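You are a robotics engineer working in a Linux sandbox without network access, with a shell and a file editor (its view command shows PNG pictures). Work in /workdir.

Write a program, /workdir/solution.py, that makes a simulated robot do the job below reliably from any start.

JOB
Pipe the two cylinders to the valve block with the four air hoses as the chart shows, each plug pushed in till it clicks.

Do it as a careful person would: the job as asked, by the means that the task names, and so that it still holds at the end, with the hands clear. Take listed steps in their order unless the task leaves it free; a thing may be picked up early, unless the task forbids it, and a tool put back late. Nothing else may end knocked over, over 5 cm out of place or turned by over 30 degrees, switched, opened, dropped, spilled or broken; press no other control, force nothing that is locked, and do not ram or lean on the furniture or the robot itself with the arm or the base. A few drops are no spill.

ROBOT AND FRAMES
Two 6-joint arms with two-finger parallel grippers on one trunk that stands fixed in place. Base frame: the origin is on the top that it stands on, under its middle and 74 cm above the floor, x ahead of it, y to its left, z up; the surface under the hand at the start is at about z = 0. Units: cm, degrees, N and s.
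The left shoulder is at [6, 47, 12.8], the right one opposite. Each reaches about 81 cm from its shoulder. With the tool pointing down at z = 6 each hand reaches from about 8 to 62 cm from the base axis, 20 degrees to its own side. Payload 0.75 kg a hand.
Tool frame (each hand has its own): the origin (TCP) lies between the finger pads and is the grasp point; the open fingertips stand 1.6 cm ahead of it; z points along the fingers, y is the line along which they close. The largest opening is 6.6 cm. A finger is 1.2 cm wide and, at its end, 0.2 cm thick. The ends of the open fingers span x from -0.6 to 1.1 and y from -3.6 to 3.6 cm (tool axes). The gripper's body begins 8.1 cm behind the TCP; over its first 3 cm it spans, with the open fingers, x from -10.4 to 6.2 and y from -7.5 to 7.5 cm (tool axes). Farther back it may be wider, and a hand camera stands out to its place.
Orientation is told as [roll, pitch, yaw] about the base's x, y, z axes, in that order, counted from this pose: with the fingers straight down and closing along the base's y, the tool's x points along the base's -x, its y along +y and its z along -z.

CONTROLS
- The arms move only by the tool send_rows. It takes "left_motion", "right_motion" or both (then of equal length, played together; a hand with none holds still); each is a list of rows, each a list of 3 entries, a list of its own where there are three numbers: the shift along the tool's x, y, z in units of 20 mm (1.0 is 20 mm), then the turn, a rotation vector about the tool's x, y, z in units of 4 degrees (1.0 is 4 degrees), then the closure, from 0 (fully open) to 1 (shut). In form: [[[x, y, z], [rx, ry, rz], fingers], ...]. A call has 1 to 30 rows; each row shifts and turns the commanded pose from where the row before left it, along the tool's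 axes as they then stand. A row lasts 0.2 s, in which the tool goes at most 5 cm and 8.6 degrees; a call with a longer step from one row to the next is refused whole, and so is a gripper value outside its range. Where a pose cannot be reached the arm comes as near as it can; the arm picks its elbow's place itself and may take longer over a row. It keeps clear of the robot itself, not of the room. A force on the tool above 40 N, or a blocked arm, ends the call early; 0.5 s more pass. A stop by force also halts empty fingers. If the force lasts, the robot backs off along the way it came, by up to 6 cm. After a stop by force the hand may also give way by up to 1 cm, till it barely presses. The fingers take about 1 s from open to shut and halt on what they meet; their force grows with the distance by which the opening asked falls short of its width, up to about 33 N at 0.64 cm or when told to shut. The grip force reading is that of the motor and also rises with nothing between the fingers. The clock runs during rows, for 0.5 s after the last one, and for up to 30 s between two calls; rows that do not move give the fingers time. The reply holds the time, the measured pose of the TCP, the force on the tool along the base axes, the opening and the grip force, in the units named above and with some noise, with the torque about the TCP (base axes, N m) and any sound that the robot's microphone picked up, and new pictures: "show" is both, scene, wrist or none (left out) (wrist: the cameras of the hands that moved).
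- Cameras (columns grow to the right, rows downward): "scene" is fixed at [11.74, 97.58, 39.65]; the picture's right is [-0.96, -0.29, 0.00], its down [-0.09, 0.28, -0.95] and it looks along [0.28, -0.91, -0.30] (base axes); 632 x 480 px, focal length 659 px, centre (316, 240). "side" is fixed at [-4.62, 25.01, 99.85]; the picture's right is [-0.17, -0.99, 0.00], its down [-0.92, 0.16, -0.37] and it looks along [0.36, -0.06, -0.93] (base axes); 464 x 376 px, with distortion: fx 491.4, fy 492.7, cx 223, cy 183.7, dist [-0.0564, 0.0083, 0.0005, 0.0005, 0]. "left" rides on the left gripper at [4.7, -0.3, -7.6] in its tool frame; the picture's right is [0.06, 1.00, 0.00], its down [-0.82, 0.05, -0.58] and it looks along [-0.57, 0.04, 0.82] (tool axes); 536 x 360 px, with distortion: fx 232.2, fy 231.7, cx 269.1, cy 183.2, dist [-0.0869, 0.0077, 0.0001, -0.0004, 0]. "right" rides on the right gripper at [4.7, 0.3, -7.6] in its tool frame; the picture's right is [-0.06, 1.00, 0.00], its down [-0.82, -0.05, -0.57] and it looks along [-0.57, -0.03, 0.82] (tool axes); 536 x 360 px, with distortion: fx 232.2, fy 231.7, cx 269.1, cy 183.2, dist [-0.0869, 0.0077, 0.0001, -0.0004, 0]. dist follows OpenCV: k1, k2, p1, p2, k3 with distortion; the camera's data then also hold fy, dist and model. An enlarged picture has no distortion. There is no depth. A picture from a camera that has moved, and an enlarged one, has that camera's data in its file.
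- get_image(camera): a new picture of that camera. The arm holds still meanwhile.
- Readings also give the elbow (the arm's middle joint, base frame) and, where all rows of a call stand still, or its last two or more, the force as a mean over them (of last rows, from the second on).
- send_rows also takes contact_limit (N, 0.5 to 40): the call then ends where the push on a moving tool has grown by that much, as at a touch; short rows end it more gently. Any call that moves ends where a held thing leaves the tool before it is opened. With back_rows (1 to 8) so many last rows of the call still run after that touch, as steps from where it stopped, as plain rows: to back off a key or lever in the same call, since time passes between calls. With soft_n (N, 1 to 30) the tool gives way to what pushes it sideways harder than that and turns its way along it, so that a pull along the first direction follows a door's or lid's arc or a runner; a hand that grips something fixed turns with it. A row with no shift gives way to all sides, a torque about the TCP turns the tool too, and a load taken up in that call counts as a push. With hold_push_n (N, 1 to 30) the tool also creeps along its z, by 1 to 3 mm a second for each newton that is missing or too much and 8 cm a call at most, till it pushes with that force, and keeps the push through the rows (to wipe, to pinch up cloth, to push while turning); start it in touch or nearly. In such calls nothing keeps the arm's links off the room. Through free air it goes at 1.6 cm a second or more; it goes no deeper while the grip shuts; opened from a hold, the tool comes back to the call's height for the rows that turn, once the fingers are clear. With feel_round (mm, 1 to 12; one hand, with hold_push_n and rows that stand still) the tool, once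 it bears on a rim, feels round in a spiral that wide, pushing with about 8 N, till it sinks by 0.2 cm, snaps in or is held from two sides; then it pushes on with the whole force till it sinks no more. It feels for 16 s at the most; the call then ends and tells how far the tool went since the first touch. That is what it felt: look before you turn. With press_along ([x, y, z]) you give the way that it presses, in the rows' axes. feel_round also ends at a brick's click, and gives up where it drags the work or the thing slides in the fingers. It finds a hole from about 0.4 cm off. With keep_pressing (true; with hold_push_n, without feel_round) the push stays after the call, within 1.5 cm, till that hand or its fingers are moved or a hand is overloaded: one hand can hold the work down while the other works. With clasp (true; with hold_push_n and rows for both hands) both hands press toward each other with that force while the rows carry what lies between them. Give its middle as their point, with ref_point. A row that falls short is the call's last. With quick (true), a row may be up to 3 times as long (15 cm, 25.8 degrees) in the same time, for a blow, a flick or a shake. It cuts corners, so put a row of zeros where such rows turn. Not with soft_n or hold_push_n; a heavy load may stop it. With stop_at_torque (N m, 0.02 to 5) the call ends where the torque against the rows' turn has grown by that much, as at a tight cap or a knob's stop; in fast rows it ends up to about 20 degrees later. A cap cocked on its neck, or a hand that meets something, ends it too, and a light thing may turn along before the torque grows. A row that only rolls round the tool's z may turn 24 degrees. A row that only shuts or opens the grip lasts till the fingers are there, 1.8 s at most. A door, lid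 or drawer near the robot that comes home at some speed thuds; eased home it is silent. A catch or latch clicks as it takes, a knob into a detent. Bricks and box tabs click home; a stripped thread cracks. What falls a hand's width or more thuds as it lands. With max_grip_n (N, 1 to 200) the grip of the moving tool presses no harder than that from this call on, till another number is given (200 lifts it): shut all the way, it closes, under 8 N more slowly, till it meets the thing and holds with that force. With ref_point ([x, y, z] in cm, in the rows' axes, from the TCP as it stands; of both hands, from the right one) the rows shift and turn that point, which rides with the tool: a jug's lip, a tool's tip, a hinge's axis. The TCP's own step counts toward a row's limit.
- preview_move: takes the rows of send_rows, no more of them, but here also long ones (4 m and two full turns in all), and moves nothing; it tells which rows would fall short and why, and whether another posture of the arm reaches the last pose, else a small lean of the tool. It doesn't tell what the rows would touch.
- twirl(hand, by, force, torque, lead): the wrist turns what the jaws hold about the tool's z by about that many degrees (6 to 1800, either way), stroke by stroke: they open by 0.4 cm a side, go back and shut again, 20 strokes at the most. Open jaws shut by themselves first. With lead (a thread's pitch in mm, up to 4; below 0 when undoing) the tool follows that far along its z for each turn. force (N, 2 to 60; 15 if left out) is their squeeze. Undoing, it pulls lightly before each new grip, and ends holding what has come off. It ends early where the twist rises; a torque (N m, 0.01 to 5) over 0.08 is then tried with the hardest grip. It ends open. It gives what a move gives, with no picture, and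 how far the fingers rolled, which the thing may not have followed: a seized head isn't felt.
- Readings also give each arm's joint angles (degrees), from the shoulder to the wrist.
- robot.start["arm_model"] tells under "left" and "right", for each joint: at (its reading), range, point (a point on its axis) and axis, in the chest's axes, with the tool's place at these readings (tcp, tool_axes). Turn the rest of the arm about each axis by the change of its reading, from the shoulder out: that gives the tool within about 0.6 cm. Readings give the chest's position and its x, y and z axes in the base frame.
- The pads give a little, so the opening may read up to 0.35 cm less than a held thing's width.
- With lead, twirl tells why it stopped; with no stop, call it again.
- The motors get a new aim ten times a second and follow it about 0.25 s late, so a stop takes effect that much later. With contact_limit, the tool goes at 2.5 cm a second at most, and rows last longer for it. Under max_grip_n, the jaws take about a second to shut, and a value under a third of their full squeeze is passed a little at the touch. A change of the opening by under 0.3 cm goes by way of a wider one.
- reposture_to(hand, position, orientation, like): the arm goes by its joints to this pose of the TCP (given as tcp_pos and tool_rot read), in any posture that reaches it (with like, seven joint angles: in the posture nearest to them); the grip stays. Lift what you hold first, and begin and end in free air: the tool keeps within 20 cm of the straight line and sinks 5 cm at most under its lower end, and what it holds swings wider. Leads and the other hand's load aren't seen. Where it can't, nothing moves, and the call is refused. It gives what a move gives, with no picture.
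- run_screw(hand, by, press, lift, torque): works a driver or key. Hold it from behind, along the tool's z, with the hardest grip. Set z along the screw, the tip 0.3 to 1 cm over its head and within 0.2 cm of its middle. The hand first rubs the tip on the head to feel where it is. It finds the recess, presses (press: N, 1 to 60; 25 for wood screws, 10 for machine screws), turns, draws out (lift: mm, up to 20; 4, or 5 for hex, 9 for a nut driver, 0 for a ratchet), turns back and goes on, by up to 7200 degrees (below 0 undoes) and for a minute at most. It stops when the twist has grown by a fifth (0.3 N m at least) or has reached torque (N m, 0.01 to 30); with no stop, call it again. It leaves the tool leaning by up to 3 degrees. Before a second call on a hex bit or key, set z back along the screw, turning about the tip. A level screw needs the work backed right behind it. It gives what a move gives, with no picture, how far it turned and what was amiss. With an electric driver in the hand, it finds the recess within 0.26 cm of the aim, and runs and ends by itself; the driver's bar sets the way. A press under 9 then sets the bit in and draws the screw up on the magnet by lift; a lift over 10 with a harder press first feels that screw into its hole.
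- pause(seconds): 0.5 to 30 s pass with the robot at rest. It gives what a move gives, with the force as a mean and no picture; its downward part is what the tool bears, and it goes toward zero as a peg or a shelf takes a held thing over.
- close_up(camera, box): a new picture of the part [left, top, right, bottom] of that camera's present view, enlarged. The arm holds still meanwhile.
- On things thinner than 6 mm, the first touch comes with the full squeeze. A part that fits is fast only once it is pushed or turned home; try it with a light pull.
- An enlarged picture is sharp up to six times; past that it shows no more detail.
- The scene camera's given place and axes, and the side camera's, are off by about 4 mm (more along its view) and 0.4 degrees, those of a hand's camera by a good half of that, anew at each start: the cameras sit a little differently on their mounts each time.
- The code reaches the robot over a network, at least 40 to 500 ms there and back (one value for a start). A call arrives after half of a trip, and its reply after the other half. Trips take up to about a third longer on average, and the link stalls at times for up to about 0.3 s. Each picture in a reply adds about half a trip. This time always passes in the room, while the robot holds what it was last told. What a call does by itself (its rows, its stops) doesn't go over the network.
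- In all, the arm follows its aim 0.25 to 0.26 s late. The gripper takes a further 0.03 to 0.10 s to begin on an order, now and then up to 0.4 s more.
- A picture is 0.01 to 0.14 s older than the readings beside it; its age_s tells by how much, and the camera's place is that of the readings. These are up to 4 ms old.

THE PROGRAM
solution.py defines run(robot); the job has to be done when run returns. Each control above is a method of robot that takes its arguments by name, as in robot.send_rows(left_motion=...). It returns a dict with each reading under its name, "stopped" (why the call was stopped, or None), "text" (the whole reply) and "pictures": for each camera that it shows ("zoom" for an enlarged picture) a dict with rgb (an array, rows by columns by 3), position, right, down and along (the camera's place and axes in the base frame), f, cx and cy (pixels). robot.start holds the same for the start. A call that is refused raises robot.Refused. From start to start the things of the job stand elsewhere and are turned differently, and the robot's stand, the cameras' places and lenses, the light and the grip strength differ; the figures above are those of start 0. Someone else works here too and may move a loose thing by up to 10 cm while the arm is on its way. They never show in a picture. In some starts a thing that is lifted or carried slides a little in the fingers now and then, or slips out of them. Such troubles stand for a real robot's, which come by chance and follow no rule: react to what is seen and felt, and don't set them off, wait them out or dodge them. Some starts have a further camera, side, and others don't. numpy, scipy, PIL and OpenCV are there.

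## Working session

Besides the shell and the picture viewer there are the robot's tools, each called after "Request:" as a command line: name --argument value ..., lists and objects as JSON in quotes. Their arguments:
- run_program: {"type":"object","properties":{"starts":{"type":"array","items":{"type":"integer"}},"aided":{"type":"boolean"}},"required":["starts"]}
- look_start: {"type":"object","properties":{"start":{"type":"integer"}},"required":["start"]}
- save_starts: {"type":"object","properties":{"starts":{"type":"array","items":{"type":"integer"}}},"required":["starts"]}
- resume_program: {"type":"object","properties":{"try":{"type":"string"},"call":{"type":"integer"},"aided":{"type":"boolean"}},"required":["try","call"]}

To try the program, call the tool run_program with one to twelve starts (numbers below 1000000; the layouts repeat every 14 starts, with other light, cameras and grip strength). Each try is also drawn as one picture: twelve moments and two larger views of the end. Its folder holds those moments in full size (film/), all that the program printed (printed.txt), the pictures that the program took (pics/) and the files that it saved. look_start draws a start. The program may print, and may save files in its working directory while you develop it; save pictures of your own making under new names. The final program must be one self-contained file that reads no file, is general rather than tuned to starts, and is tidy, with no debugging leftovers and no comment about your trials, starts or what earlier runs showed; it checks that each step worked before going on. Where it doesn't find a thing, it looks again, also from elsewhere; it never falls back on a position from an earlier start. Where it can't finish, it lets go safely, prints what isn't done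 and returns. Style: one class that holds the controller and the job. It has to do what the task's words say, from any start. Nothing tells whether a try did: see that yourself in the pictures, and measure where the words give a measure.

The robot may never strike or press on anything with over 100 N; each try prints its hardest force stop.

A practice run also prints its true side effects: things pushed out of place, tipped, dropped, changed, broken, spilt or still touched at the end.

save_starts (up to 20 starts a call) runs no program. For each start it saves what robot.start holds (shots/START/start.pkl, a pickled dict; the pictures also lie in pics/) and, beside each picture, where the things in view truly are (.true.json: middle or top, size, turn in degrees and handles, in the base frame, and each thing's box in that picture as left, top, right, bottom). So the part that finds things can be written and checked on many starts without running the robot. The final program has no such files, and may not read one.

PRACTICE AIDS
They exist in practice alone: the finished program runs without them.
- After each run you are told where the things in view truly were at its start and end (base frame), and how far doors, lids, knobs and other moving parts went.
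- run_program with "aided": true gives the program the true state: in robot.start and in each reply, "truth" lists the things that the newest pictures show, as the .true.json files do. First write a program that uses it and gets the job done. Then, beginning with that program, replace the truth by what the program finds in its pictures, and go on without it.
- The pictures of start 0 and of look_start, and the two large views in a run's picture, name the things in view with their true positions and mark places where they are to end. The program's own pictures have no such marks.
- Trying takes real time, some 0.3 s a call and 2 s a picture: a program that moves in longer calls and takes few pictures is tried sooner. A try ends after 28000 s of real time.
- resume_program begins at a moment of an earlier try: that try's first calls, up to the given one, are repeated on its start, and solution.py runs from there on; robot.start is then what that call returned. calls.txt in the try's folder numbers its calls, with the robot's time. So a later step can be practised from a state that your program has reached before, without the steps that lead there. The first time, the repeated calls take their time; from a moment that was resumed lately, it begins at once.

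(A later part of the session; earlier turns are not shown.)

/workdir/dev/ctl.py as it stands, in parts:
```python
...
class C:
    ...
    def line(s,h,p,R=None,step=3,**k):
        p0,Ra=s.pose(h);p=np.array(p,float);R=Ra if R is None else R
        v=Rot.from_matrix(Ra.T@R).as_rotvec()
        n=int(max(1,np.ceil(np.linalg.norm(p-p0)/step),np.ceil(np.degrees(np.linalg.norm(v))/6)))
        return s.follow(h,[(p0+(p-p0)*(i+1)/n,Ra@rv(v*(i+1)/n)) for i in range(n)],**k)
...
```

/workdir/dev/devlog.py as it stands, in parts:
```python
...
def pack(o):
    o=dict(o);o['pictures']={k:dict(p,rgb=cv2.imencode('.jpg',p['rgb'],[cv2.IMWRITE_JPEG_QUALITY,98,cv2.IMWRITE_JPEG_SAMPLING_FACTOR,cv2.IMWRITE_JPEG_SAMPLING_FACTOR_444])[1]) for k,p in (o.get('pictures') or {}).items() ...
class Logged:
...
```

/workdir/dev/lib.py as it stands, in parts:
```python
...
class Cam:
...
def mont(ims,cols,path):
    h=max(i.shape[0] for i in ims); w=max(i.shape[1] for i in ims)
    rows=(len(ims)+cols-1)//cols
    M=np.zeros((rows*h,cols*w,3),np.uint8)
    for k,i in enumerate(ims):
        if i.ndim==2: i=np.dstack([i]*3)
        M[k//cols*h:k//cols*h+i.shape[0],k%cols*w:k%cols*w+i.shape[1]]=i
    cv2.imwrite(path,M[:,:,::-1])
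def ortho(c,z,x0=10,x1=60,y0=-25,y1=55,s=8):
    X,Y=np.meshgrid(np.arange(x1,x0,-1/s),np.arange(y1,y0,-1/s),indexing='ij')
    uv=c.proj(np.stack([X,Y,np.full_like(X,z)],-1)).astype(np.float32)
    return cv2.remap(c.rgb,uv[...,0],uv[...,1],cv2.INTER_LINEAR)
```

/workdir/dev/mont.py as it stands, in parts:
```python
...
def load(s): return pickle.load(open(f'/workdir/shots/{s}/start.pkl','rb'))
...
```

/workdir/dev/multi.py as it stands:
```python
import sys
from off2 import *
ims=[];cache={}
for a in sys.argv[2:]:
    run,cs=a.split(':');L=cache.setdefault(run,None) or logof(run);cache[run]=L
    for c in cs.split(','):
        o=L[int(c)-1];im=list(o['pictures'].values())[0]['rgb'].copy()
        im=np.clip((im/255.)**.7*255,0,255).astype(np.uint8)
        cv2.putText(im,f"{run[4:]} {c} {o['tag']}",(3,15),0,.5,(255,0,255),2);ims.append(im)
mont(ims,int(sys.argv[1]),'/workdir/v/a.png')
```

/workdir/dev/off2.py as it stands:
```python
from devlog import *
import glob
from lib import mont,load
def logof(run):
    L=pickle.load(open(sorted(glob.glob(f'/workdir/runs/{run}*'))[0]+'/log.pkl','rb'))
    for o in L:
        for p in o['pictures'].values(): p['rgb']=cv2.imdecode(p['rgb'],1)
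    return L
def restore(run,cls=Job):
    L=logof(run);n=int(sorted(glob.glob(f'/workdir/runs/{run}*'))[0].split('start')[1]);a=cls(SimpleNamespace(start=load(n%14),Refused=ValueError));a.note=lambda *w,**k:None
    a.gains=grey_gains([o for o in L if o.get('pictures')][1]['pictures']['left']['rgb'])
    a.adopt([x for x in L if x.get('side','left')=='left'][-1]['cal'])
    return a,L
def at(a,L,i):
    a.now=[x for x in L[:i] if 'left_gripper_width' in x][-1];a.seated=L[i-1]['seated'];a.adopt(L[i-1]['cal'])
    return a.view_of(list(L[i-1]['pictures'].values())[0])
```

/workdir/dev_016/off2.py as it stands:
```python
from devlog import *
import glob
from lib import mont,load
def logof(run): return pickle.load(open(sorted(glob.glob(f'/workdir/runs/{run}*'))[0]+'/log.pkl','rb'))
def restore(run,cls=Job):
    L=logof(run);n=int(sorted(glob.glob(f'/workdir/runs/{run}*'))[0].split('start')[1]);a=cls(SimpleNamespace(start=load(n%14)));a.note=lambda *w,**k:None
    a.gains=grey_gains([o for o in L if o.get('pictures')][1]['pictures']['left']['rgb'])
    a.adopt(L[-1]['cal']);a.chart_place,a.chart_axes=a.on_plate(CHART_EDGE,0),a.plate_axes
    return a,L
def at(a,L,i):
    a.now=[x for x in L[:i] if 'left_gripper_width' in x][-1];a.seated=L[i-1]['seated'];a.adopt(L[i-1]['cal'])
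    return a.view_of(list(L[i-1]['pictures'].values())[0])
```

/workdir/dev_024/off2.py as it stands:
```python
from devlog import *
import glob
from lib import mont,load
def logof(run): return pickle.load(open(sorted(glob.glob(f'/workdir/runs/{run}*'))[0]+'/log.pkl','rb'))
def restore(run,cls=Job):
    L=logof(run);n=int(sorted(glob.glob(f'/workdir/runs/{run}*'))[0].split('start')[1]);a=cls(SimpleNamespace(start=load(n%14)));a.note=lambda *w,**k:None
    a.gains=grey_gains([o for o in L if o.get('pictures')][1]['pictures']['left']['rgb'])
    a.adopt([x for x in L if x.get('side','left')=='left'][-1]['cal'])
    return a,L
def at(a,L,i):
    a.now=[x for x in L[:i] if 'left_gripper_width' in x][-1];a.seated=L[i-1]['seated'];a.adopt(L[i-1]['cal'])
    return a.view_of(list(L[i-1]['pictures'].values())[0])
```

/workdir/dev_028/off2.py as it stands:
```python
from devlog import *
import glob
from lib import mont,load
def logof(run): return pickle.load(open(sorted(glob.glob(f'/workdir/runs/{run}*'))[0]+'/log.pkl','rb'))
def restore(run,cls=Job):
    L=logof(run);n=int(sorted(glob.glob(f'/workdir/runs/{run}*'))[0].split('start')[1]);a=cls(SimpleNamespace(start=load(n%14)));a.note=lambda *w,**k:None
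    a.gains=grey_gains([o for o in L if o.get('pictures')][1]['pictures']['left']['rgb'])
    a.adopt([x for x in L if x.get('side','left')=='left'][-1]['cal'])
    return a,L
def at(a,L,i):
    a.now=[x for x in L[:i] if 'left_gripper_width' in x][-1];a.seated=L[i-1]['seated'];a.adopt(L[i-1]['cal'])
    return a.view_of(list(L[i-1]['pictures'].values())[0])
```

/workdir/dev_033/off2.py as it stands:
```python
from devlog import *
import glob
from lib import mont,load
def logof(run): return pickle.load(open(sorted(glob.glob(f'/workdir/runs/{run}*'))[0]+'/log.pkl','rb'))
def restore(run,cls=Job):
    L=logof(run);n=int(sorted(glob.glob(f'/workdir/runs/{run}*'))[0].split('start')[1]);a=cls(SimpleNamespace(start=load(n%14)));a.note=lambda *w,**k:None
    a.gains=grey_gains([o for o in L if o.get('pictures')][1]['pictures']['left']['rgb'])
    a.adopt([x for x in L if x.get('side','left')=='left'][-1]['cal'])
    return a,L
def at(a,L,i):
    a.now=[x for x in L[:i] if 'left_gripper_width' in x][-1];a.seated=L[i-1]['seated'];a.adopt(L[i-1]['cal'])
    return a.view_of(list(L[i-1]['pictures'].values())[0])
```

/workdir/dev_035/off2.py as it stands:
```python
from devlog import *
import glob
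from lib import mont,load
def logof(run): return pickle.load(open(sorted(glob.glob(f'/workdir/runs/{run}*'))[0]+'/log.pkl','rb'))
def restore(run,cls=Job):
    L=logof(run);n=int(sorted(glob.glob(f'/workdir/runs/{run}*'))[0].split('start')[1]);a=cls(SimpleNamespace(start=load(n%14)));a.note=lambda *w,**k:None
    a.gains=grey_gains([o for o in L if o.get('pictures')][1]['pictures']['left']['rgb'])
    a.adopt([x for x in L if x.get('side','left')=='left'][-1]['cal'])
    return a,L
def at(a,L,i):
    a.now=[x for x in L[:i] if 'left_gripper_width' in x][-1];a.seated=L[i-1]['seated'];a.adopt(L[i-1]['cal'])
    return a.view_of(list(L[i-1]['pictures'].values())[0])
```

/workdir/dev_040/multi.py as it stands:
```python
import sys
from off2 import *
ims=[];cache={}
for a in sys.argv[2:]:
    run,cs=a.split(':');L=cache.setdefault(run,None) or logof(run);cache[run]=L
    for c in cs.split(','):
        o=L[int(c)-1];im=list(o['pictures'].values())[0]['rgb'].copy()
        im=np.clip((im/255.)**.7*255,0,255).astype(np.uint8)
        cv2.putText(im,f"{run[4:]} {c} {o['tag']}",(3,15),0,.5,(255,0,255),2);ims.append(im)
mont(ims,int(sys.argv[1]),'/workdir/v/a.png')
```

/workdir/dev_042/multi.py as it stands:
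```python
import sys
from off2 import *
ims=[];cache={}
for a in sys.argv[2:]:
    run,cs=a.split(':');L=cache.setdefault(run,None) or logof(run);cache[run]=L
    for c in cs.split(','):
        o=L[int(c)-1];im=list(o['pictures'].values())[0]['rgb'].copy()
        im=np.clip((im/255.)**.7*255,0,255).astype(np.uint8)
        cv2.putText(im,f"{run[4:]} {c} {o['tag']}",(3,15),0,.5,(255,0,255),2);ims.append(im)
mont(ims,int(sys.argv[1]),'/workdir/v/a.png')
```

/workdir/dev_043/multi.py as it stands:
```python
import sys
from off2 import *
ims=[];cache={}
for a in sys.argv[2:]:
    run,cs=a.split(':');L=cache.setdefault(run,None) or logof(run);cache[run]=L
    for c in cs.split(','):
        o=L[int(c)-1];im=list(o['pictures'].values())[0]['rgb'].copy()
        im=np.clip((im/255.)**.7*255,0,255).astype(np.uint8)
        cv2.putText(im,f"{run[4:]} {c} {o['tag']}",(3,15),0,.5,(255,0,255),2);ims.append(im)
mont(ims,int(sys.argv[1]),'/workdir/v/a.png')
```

```bash
cd /workdir/dev; python - <<'E'
from off2 import *
m=load(10)['arm_model']['right']
print({k:(v if k!='joints' else '') for k,v in m.items()}.keys())
for j in (m['joints'] if 'joints' in m else m.values()):
    print(j if not isinstance(j,dict) else {k:j[k] for k in('at','range') if k in j})
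for r in ('108','52','66','80'):
    L=logof('045_start'+r);print(r)
    for i,o in enumerate(L,1):
        if o['call']=='send_rows' and ('hold_chart' in o['tag'] or 'haul' in o['tag'] and i%8==0) and i<80: print(i,o['tag'][:10],o['right_joint angles'],o['right_tcp_pos'],o['right_ft_force'])
E
```

```text
dict_keys(['at', 'range', 'point', 'axis', 'slides', 'tcp', 'tool_axes'])
[63.0, 34.04, 0.0, 39.72, 0.08, 107.3, 62.72]
[[-175.0, 175.0], [-104.0, 70.0], [0.0, 0.0], [2.0, 178.0], [-175.0, 175.0], [-105.0, 126.0], [-175.0, 175.0]]
[[6.0, -47.0, -4.8], [6.0, -47.0, 0.0], [6.0, -47.0, 0.0], [15.86, -27.64, 21.53], [24.58, -10.53, 27.12], [28.94, -1.98, 29.92], [28.84, -2.14, 19.45]]
[[0.0, 0.0, 1.0], [-0.891, 0.454, 0.0], [0.0, 0.0, 0.0], [-0.891, 0.454, 0.0], [0.4359, 0.8554, 0.2797], [-0.8912, 0.4537, 0.0014], [-0.0096, -0.0158, -0.9998]]
[False, False, False, False, False, False, False]
[28.76, -2.29, 9.95]
[[-1.0, -0.0044, 0.0089], [-0.0045, 0.9999, -0.0158], [-0.0088, -0.0158, -0.9998]]
108
34 hold_chart [18.0, 41.9, 0.0, 75.1, 100.3, 69.3, -86.4] [56.46, -11.27, 17.29] [-5.4, -3.3, 1.3]
35 hold_chart [17.0, 58.3, 0.0, 60.4, 101.3, 69.7, -89.6] [60.7, -11.02, 9.05] [-7.4, -1.8, 1.6]
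36 hold_chart [25.4, 70.3, 0.0, 35.8, 99.6, 60.5, -78.4] [61.28, -1.8, 8.98] [-9.8, -4.3, 2.8]
37 hold_chart [26.0, 70.4, 0.0, 34.9, 99.8, 60.6, -76.4] [60.9, -1.15, 9.61] [3.5, 1.9, 3.1]
38 lead<hold_ [26.0, 70.4, 0.0, 34.9, 99.8, 60.6, -76.4] [60.91, -1.15, 9.61] [3.1, 1.5, 4.2]
40 haul<draw_ [26.0, 70.4, 0.0, 35.0, 100.0, 60.6, -76.4] [60.92, -1.16, 9.6] [-0.3, -0.3, 4.0]
48 haul<draw_ [30.3, 70.4, 0.0, 35.0, 100.4, 60.6, -76.4] [57.37, 2.81, 9.7] [-2.4, 10.1, 3.8]
64 haul<draw_ [32.2, 70.3, 0.0, 34.9, 100.2, 60.7, -76.4] [55.63, 4.52, 9.85] [-4.3, 13.5, 4.7]
52
34 hold_chart [18.3, 41.4, 0.0, 76.1, 100.7, 68.6, -87.4] [56.23, -11.1, 17.22] [-5.5, -2.5, 1.0]
35 hold_chart [17.1, 57.8, 0.0, 61.5, 102.0, 69.6, -90.5] [60.56, -11.08, 9.05] [-7.3, -1.7, 3.0]
36 hold_chart [25.7, 70.1, 0.0, 36.3, 100.1, 60.5, -78.2] [61.05, -1.55, 9.11] [-9.7, -4.0, 1.9]
37 hold_chart [26.2, 70.2, 0.0, 35.6, 99.8, 60.5, -76.4] [60.68, -0.98, 9.37] [-7.7, -3.4, 4.1]
38 lead<hold_ [26.1, 70.0, 0.0, 37.0, 101.8, 60.7, -78.1] [60.77, -1.24, 9.32] [8.1, 8.2, 8.9]
40 haul<draw_ [26.1, 69.8, 0.0, 37.3, 101.9, 60.7, -78.2] [60.77, -1.27, 9.31] [5.1, 6.1, 9.0]
48 haul<draw_ [29.2, 69.7, 0.0, 37.4, 102.0, 60.7, -78.2] [58.15, 1.72, 9.33] [0.9, 12.7, 8.7]
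64 haul<draw_ [31.2, 69.5, 0.0, 37.5, 102.0, 60.7, -78.2] [56.43, 3.45, 9.5] [-2.1, 17.0, 10.0]
72 haul<draw_ [31.3, 69.5, 0.0, 37.6, 102.0, 60.7, -78.2] [56.35, 3.53, 9.47] [0.0, 17.2, 8.7]
66
34 hold_chart [18.1, 41.4, 0.0, 76.1, 100.3, 69.0, -87.2] [56.19, -11.28, 17.11] [-6.9, -2.5, 1.7]
35 hold_chart [16.9, 57.9, 0.0, 61.1, 101.9, 69.7, -90.1] [60.69, -11.2, 9.18] [-7.6, -1.6, 0.9]
36 hold_chart [25.5, 69.6, 0.0, 37.1, 100.4, 60.2, -78.8] [61.2, -1.73, 9.13] [-9.5, -4.5, 1.8]
37 hold_chart [26.0, 70.1, 0.0, 35.7, 100.5, 60.6, -77.0] [60.84, -1.17, 9.62] [5.5, 2.9, 2.6]
38 lead<hold_ [26.0, 70.0, 0.0, 36.4, 101.5, 60.6, -77.7] [60.86, -1.22, 9.59] [8.2, 9.0, 8.6]
40 haul<draw_ [26.0, 69.9, 0.0, 36.5, 101.5, 60.6, -77.7] [60.87, -1.23, 9.57] [5.5, 7.3, 9.8]
48 haul<draw_ [28.8, 69.8, 0.0, 36.8, 101.6, 60.8, -77.6] [58.5, 1.34, 9.58] [2.9, 15.2, 9.8]
64 haul<draw_ [30.3, 69.6, 0.0, 37.0, 101.7, 60.9, -77.7] [57.16, 2.68, 9.75] [0.3, 16.4, 10.5]
72 haul<draw_ [30.9, 69.5, 0.0, 37.1, 101.6, 60.9, -77.6] [56.68, 3.18, 9.73] [-1.7, 16.4, 10.4]
80
36 hold_chart [18.4, 42.0, 0.0, 75.4, 100.5, 69.0, -87.5] [56.26, -10.98, 17.01] [-6.7, -2.5, 0.5]
37 hold_chart [16.7, 58.4, 0.0, 60.3, 101.4, 70.0, -89.8] [60.81, -11.31, 9.01] [-7.7, -1.8, 2.0]
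38 hold_chart [25.5, 69.7, 0.0, 36.7, 99.8, 60.4, -78.5] [61.18, -1.75, 9.12] [-10.0, -4.9, 2.9]
39 hold_chart [25.9, 70.2, 0.0, 35.1, 99.8, 60.7, -76.1] [60.89, -1.22, 9.69] [-9.7, -4.9, 5.2]
40 lead<hold_ [25.9, 70.1, 0.0, 36.0, 101.2, 60.8, -77.3] [60.94, -1.32, 9.67] [8.8, 7.5, 8.9]
56 haul<draw_ [30.3, 69.9, 0.0, 36.2, 101.3, 61.1, -77.2] [57.15, 2.78, 9.82] [-5.1, 10.8, 11.1]
64 haul<draw_ [31.0, 69.9, 0.0, 36.1, 101.2, 61.1, -77.1] [56.59, 3.35, 9.86] [-5.9, 14.3, 7.5]
72 haul<draw_ [31.3, 69.9, 0.0, 36.1, 101.1, 61.0, -77.1] [56.28, 3.68, 9.83] [-4.0, 14.3, 7.5]
```

```bash
cd /workdir/dev; python multi.py 3 045_start108:41,56,66,80,105,136
```

```text
(no output)
```

View /workdir/v/a.png

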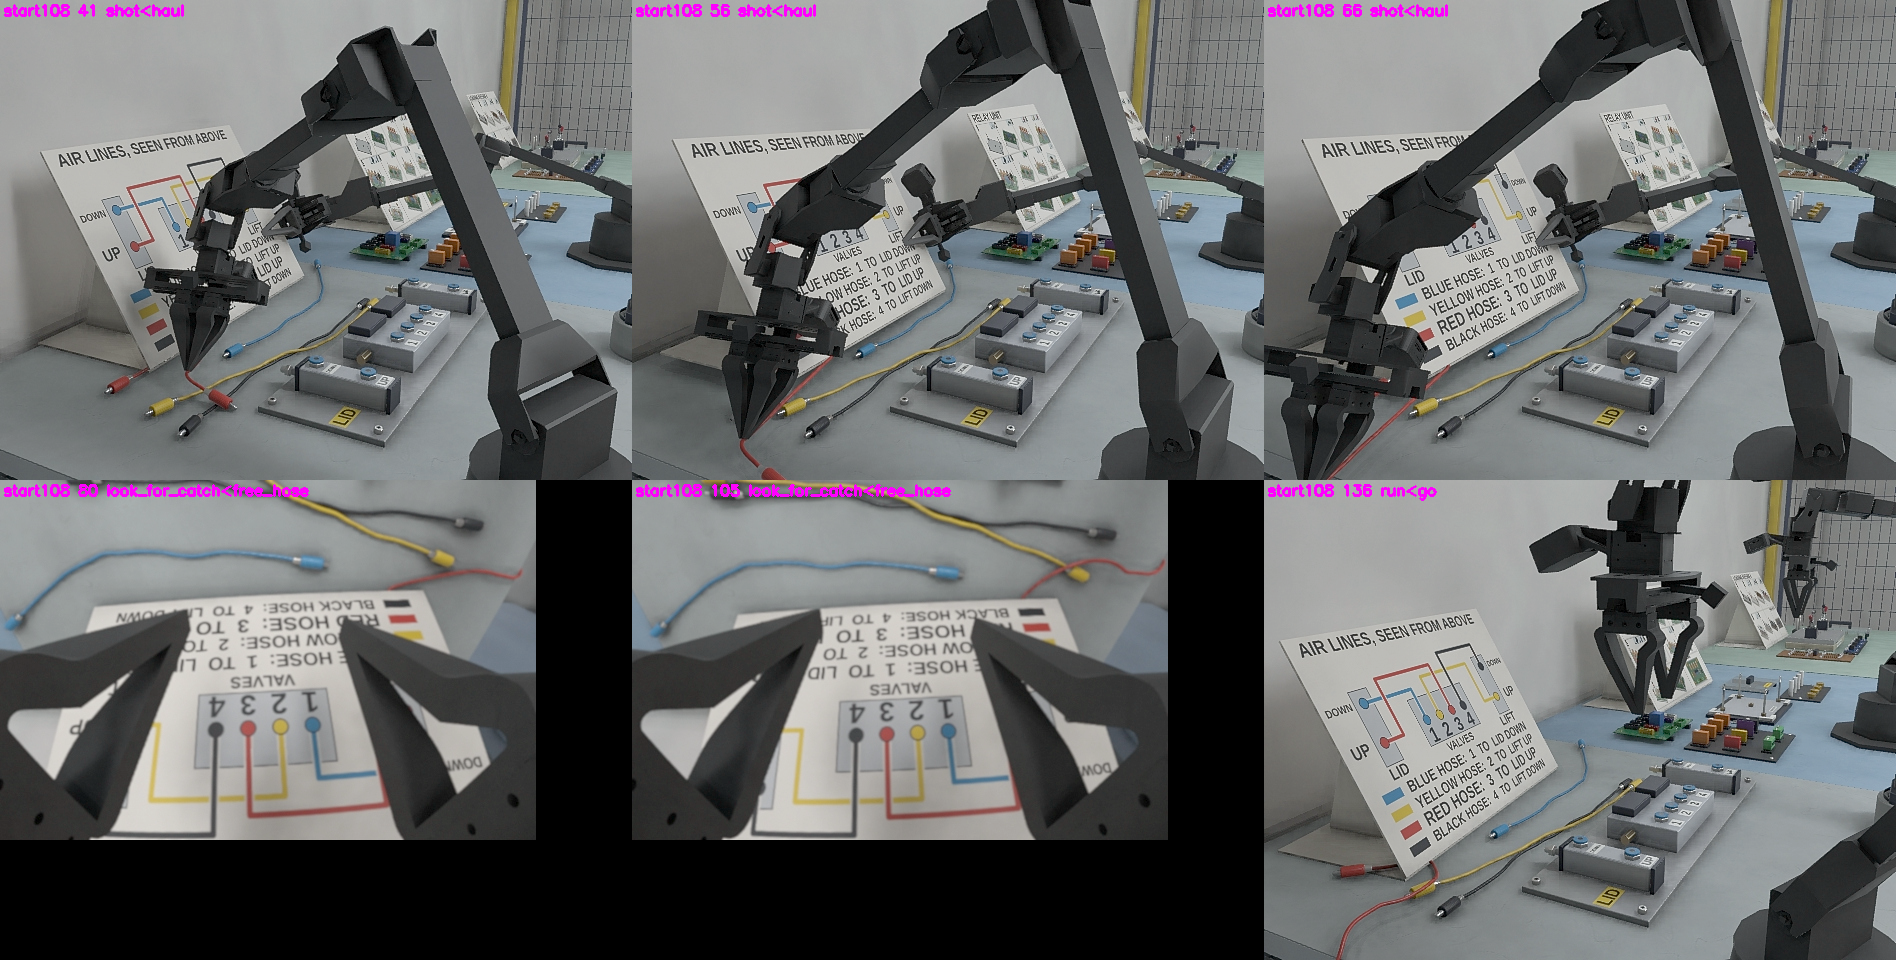

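```bash
cd /workdir/dev; python - <<'E'
from lib import *
ims=[]
for n in (1,0,10):
    s=load(n);c=Cam(s['pictures']['scene'])
    o=ortho(c,0,30,100,-40,75,5).copy()
    for x in range(30,100,10): cv2.line(o,(0,(100-x)*5),(25,(100-x)*5),(255,0,0));cv2.putText(o,str(x),(27,(100-x)*5+4),0,.4,(255,0,0))
    for y in range(-40,75,10): cv2.putText(o,'|'+str(y),((75-y)*5-1,345),0,.4,(255,0,0))
    ims.append(np.clip((o/255.)**.7*255,0,255).astype(np.uint8))
mont(ims,3,'/workdir/v/a.png')
E
```

```text
(no output)
```

```bash
cd /workdir/dev; ls; wc -l p*.py; sed -n 1,330p p4_job.py
```

```text
__pycache__
a.py
aid2.py
aided.py
arm.py
ba0.py
ba1.py
ba2.py
blk2.py
blk3.py
blk4.py
blk5.py
blk6.py
blk7.py
blk_collect.py
blk_test.py
build.py
built.py
cal.pkl
calrun.py
chartfin.py
cmderr.py
ctl.py
design.py
design_r.py
devlog.py
dry.py
drytest.py
ed.py
ev.py
exp1.py
exp_free.py
exp_peel.py
exp_push.py
exp_swing.py
fake.py
fin.py
fits.py
fric.py
hauls.py
head.txt
held_collect.py
held_test.py
hl.py
holds.py
lay.py
lib.py
model_ba.py
mont.py
multi.py
off.py
off2.py
p1_geo.py
p2_see.py
p3_arm.py
p4_job.py
plan.py
probe.py
ring0.py
servo0.py
servo1.py
show.py
stiff.py
strip.py
stub.py
t_catch.py
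t_chart.py
t_find.py
t_find2.py
t_held.py
t_lying.py
t_lying2.py
t_model.py
t_ring2.py
t_stand.py
t_tip.py
t_trace.py
t_trace2.py
tag.py
tails.py
tl.py
vw.py
zh.py
  164 p1_geo.py
  343 p2_see.py
  360 p3_arm.py
  877 p4_job.py
   79 plan.py
    5 probe.py
 1828 total
from p3_arm import *


class Job(Arm):

    # The chart

    def on_chart(self, spots):
        """Points of the board, given as (to the left, up the board)."""
        place, axes = self.board()
        return place + np.insert(spots, 0, 0, axis=-1) @ axes.T

    def chart_trials(self, view, spots, around, reach, count):
        """Trial poses of the chart, and for each the pixels at which the spots of the board would show."""
        trials = around + lattice(*np.c_[np.negative(reach), reach], (count, count, count))
        local = np.insert(spots.reshape(-1, 2), 0, 0, axis=-1) @ spin(1, CHART_LEAN).T
        turns = Rotation.from_rotvec(trials * UP, degrees=True).as_matrix()
        points = (trials * (1 - UP))[:, None] + local @ turns.transpose(0, 2, 1)
        return trials, project(view, self.origin + points @ self.plate_axes.T)

    def sight_dots(self, view):
        """Finds the chart by its eight dots and returns the colour of each port, or None."""
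        blur = view.focal[0] / 130
        inks = np.dstack([cv2.GaussianBlur(tint(view.rgb, colour)[1], (0, 0), blur) for colour in COLOURS])
        probes = np.array(list(CHART_DOTS.values()))[:, None] + [(0, 0), *product((0.9, -0.9), repeat=2)]
        best = self.chart
        for reach, count in (((9, 9, 24), 25), ((1, 1, 4), 11)):
            trials, pixels = self.chart_trials(view, probes, best, reach, count)
            seen = sample(inks, pixels).reshape(len(trials), 2, 4, 5, 4)
            dots = seen[..., 0, :] - seen[..., 1:, :].mean(-2)
            winner = dots.max(2).sum((1, 2)).argmax()
            best = trials[winner]
        picks = [linear_sum_assignment(-group) for group in dots[winner]]
        weakest = min(group[pick].min() for group, pick in zip(dots[winner], picks))
        self.note('chart', best, round(weakest, 2))
        if weakest < 0.35:
            return None
        self.chart = best
        return dict(zip(CHART_DOTS, (COLOURS[k] for pick in picks for k in pick[1])))

    def read_chart(self):
        for pose in self.reachable(CHART_POSES):
            self.travel(pose)
            colours = self.sight_dots(self.look(self.on_chart(np.array([0.0, 17.0])), 1.4))
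            if colours:
                return colours
        raise RuntimeError('the chart could not be read')

    def trace_chart(self, views):
        """Measures the chart's pose more closely, on the lower border of the bright board."""
        border = np.array([(y, 0.45, 0, 1) for y in range(-20, 21)]
                          + [(side * CHART_HALF_WIDTH, up, -side, 0) for side in (-1, 1) for up in range(1, 11)])
        for reach, gap in (((2, 2, 4), 0.4), ((0.4, 0.4, 0.8), 0.15)):
            probes = np.array([border[:, :2] + border[:, 2:] * gap, border[:, :2] - border[:, 2:] * gap])
            scores = 0
            for view in views:
                trials, pixels = self.chart_trials(view, probes, self.chart, reach, 17)
                light = np.log(cv2.GaussianBlur(view.rgb.mean(-1), (0, 0), 0.8) + 10)
                shown = in_picture(view, pixels) & (sample(covered(view, self.fingers_in(view), 6), pixels) < 0.5)
                inner, outer = np.split(np.where(shown, sample(light, pixels), np.nan), 2, axis=1)
                scores = scores + np.nansum(np.clip(inner - outer, -0.4, 0.4), axis=1)
            self.chart = trials[scores.argmax()]
        self.note('traced', self.chart, round(scores.max(), 1))

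    def chart_floor(self):
        """The middle of the chart's lower edge, and level axes: backward, to the left and up."""
        place, axes = self.board()
        return place, axes @ spin(1, -CHART_LEAN)

    def caught_hoses(self):
        """Colour and side of each plug behind the line of the chart's lower edge: its hose may run under it."""
        views = []
        self.closure = 0.0
        for pose in self.reachable(EDGE_POSES):
            self.travel(*self.rise(), pose)
            views.append(self.look())
        self.trace_chart(views)
        place, axes = self.chart_floor()
        caught = set()
        for view in views:
            for colour in set(COLOURS) - set(self.seated.values()):
                for score, centre, _ in self.loose_plugs(view, colour):
                    behind, aside, _ = (centre - place) @ axes
                    if score > 0.75 and -0.5 < behind < 12 and abs(aside) < CHART_HALF_WIDTH + 12:
                        self.note('edge', colour, round(score, 2), behind, aside)
                        caught.add((colour, np.sign(aside)))
        return sorted(caught)

    # Freeing a hose that is caught under the board

    def find_catch(self, view, colour, cell=0.08):
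        """Where a hose goes in under the board, and places to take it as (cost, spot, way). None if it lies free."""
        place, axes = self.chart_floor()
        back, aside = np.meshgrid(np.arange(-14, -0.05, cell), np.arange(-38, 38, cell))
        floor = place + np.dstack([back, aside, np.full_like(back, HOSE_RADIUS)]) @ axes.T
        pixels = project(view, floor)
        shown = in_picture(view, pixels) & (sample(covered(view, self.fingers_in(view), 3), pixels) < 0.5)
        inks = {ink: ndimage.binary_opening(shown & (sample(tint(view.rgb, ink)[1], pixels) > least))
                for ink, least in zip(COLOURS, (0.95, 0.45, 0.45, 0.45))}
        mask = inks.pop(colour)
        self.dbg = sample(view.rgb, pixels), mask, inks
        touching = mask & (back > -0.45) & (abs(aside) < CHART_HALF_WIDTH - 0.2)
        if not touching.any():
            return None
        hose, others = floor[mask], floor[np.any(list(inks.values()), 0)]

        def around(points, spot, radius):
            return points[np.linalg.norm(points - spot, axis=1) < radius]

        one_sided, entry = max(((np.linalg.norm(around(hose, end, 2).mean(0) - end), end)
                                for end in floor[touching][[0, -1]]), key=lambda end: end[0])
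        self.note('catch', round(one_sided, 2), (entry - place) @ axes)
        if one_sided < 0.6:
            return None
        holds = []
        for point in around(hose, entry, 15.5)[::30]:
            piece = around(hose, point, 1.3)
            spot = piece.mean(0)
            _, spreads, ways = np.linalg.svd(piece - spot, full_matrices=False)
            reach, gap = np.linalg.norm(spot - entry), np.linalg.norm(others - spot, axis=1).min(initial=1.2)
            if len(piece) > 100 and spreads[0] > 3 * spreads[1] and reach > 5:
                holds.append((-gap - 0.1 * reach, spot, ways[0] * np.sign(ways[0] @ (spot - entry))))
        return entry, sorted(holds, key=lambda hold: hold[0])

    def look_for_catch(self, colour):
        """Looks along this arm's half of the board, and again from further out if the hose shows no end there."""
        self.closure = 0.0
        for aside in (8, 16):
            poses = list(self.reachable((self.chart[0] - back, self.sign * (aside + out), 21, self.sign * yaw, tilt)
                                        for back, out, yaw, tilt in CATCH_POSES))
            self.travel(*poses[:1])
            view = self.look()
            for _ in range(2):
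                self.trace_chart([view])
            catch = self.find_catch(view, colour)
            if catch:
                return catch
        return None

    def towing(self, spot, height, heading):
        """A pose that holds the hose over a spot, with its loose end toward heading, or None."""
        turns = [grip_axes(level(heading), np.cross(level(heading), UP), angle) for angle in range(GRIP_ANGLE, 121, 10)]
        poses = [(np.r_[spot[:2], height] - axes[:, 2] * GRIP_AHEAD, axes) for axes in turns]
        poses = [pose for pose in poses if self.posture(*pose) is not None]
        return max(poses, key=lambda pose: min(self.room(*pose, 1)[0], 1.5), default=None)

    def tow(self, *steps):
        self.travel(*filter(None, (self.towing(*step) for step in steps)), arches=(0,))

    def take_hose(self, entry, holds, outward):
        """Takes the hose and carries it round its entry till it lies back on itself. Returns where it was taken."""
        for _, spot, way in holds:
            reach = np.linalg.norm(spot - entry)
            swing = (heading_of(spot - entry) - outward + 180) % 360 - 180
            steps = [(entry + level(outward + swing * share) * reach * 0.8, reach * 0.3, outward + swing * share)
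                     for share in (0.75, 0.6, 0.4) if abs(swing) > 50]
            steps.append((entry + self.chart_floor()[1] @ [-4.5, self.sign * reach * 0.75, 0], TOW_HEIGHT, outward))
            grasp = self.plan_grasp(spot + UP * 0.3, way, 1.0)
            if grasp is None or abs(grasp.skew) > 12 or not all(self.towing(*step) for step in steps[-2:]):
                continue
            self.note('hold', (spot - self.origin) @ self.plate_axes, way, grasp.cost)
            self.closure = 1 - 1.3 / FULL_OPENING
            self.travel((grasp.place + UP * 7, grasp.axes))
            self.line(grasp.place + UP * 2.2, grasp.axes, step=1.0)
            self.set_down(UP * GRIP_AHEAD, spot + UP * 0.15)
            self.grip(0)
            self.relax()
            self.shift(UP * 1.5)
            if not 0.07 < self.opening() < 1:
                break
            self.tow(*steps)
            return spot
        raise RuntimeError('the hose could not be taken')

    def pinch_poses(self):
        """Poses above this arm's side edge of the board, beside it and round it."""
        backward, _, upward = self.board()[1].T
        axes = spin(2, self.sign * 7) @ frame_of(-upward, backward * self.sign)
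        around = self.on_chart(np.array([self.sign * (CHART_HALF_WIDTH - 3.5), 10.5]))
        beside = around - axes[:, 2] * 9.5
        return (beside + [-4, 0, 9], axes), (beside, axes), (around, axes)

    def hold_chart(self, poses):
        """Pinches the board's edge, and leans down and outward on it."""
        self.closure = 0.0
        self.travel(poses[0])
        for pose in poses[1:]:
            self.line(*pose, step=1.5)
        self.grip(0)
        if self.opening() < 0.12:
            raise RuntimeError('the chart could not be held')
        self.lead(self.lag + [-3.5 * self.sign, 3, 0, 0, 0, 0])

    def leave_chart(self, poses):
        """Sets the chart back where it was taken and lets go of it."""
        self.relax()
        self.line(*poses[2], step=1.0)
        self.grip(FULL_OPENING)
        self.line(*poses[1], step=1.5)
        self.travel(poses[0])
        self.rest()

    def haul(self, heading, far):
        """Pulls the held hose until it gives, rocking it where it sticks, and rising over what lies beyond the
        edge of the work. Tells whether it came free."""
        way, start = level(heading), self.where(UP * GRIP_AHEAD)
        strained = slack = stuck = 0
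        for _ in range(60):
            pull, gone = -self.force() @ way, (self.where(UP * GRIP_AHEAD) - start) @ way
            strained, slack, stuck = max(strained, pull), (slack + 1) * (pull < 8), (stuck + 1) * (pull > 19)
            self.note('haul', round(gone, 1), round(pull, 1), self.opening(), self.other.opening(), self.other.plate_spot(self.other.pose()[0]), self.other.force(), self.other.lag)
            step = way * (gone + np.clip((23 - pull) / 4, -0.5, 2)) + np.cross(way, UP) * -self.sign * 2.5 * (stuck > 1)
            beyond = WORK_EDGE - 1 - self.plate_spot(start + step)[1]
            pose = self.towing(start + step, TOW_HEIGHT + np.clip(1.5 * beyond, 0, 5.5), heading)
            if pose is None or self.opening() < 0.04 or slack > 2 and (strained > 10 or gone > far):
                break
            self.line(*pose, step=1.0)
            self.shot()
        self.relax()
        return slack > 0 and self.opening() > 0.04

    def draw_out(self, entry, holds):
        """A caught hose sticks fast along its length, but slides sideways when it is pulled back on itself.
        So this hand draws it off the board's corner while the other holds the chart, then lays it down in front."""
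        place, axes = self.chart_floor()
        ahead, out = heading_of(axes[:, 0]), axes[:, 1] * self.sign
        corner = place + out * CHART_HALF_WIDTH
        outward, inward = ahead + self.sign * (90 + PULL_ANGLE), ahead - self.sign * 95
        spot = self.take_hose(entry, holds, outward)
        reach, left = np.linalg.norm(spot - entry), np.linalg.norm(corner - entry)
        self.shot()
        self.other.chart = self.chart
        poses = self.other.pinch_poses()
        try:
            self.other.hold_chart(poses)
            self.shot()
            free = self.haul(outward, reach * 0.3 + left + 8)
            if free:
                clear = corner - axes[:, 0] * 14 + out * 10
                self.tow((clear + out * 4, 25, ahead + 180 - self.sign * 55), (clear, 38, ahead + 180 - self.sign * 15))
                self.shot()
        finally:
            self.other.leave_chart(poses)
        if free:
            lane = corner - axes[:, 0] * 8
            ways = ([(lane + out * 5, 35, inward - self.sign * 100)],
                    [(lane - out * 6, 22, inward - self.sign * twist) for twist in (35, 100)],
                    [(lane + axes[:, 0] * 2 - out * far, 1.2, inward) for far in range(32, 0, -6)])
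            self.tow(*(step for steps in ways for step in [step for step in steps if self.towing(*step)][:1]))
        else:
            self.tow((corner + out * 4 - axes[:, 0] * 8, 1.2, outward))

    def free_hose(self, colour):
        """Tells whether the hose lies free."""
        if not self.sightings:
            self.other.rest()
            self.find_plate(self.reachable(RIGHT_PLATE_POSES))
        for _ in range(4):
            catch = self.look_for_catch(colour)
            if catch is None:
                return True
            try:
                self.draw_out(*catch)
            except self.troubles as trouble:
                self.report(trouble)
                self.relax()
            self.grip(2)
            self.shift(UP * 8)
        return self.look_for_catch(colour) is None

    def rest(self):
        self.closure = 0.0
        self.travel(*self.rise(), (np.array([25, 40 * self.sign, 25]), FINGERS_DOWN))

    def shot(self):
        pass

    # Taking a plug

    def fingers_in(self, view):
        return view.tool[0] + finger_points(self.opening()) @ view.tool[1].T

    def loose_plugs(self, view, colour):
        """Plugs of a colour on the table or the plate as (score, centre, along)."""
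        board = lattice((-CHART_HALF_WIDTH, CHART_HALF_WIDTH), (0.6, CHART_LENGTH), (0, 0), (9, 9, 1))[:, :2]
        ports = [self.port(name) + box_corners([-0.9, 0.9, -0.9, 0.9, -0.5, 2.8 * (name in self.seated)])
                 for name in PORTS]
        hidden = np.maximum(covered(view, [self.on_chart(board), *ports]), covered(view, self.fingers_in(view), 3))
        fittings = covered(view, [self.origin + box_corners(box) @ self.plate_axes.T for box in FITTINGS])
        self.dbg = hidden
        plugs = []
        for score, centre, along in find_lying_plugs(view, colour, hidden, fittings):
            raised = centre + (view.place - centre) * FITTINGS[0, 5] / (view.place - centre)[2]
            spot = self.plate_spot(raised)[:2]
            on_plate = (spot > FITTINGS[0, 0:4:2] - 1).all() and (spot < FITTINGS[0, 1:4:2] + 1).all()
            plugs.append((score, raised if on_plate else centre, along))
        return plugs

    def plan_grasp(self, centre, along, least_opening=2.0, angles=FIRM_ANGLES):
        """The easiest way to take a lying plug, or None. The jaws may stand skew; they turn the plug as they shut."""
        best = None
        for skew, angle, lean in product((0, 12, -12, 22, -22, 32, -32, 42, -42), angles, (0, 8, -8, 16, -16)):
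            cost = abs(angle - GRIP_ANGLE) * 0.15 * (angle in FIRM_ANGLES) + lean ** 2 * 0.012 + abs(skew) * 0.1
            if best and cost >= best.cost:
                continue
            opening, aim = least_opening + abs(skew) * 0.04, spin(2, skew) @ along
            axes = turn(aim, lean) @ grip_axes(aim, np.cross(aim, UP), angle)
            place = centre - along * 0.15 - axes[:, 2] * GRIP_AHEAD
            if any(self.posture(place + UP * z, axes) is None for z in (0, 7)):
                continue
            body, fingers = np.min([self.room(place + UP * z, axes, opening) for z in (0.3, 1.2, 2.1)], 0)
            cost += 3 * max(0, 1.4 - body) + 3 * max(0, 0.6 - fingers)
            if body > 0.5 and fingers > 0.1 and (best is None or cost < best.cost):
                best = SimpleNamespace(cost=cost, place=place, axes=axes, opening=opening, skew=skew, angle=angle)
        return best

    def plan_any_grasp(self, centre, along):
        """A firm grasp, which will do for plugging in, or else one that serves to lay the plug down elsewhere."""
        for way, angles in ((1, FIRM_ANGLES), (1, OTHER_ANGLES), (-1, (GRIP_ANGLE, *OTHER_ANGLES))):
            grasp = self.plan_grasp(centre, along * way, angles=angles)
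            if grasp:
                grasp.way, grasp.firm = way, angles == FIRM_ANGLES
                return grasp
        return None

    def rise(self):
        place, axes = self.pose()
        for height in (TRAVEL_HEIGHT, 17, 14, 11):
            goal = np.r_[place[:2], height]
            if place[2] < height - 1 and self.posture(goal, axes) is not None:
```

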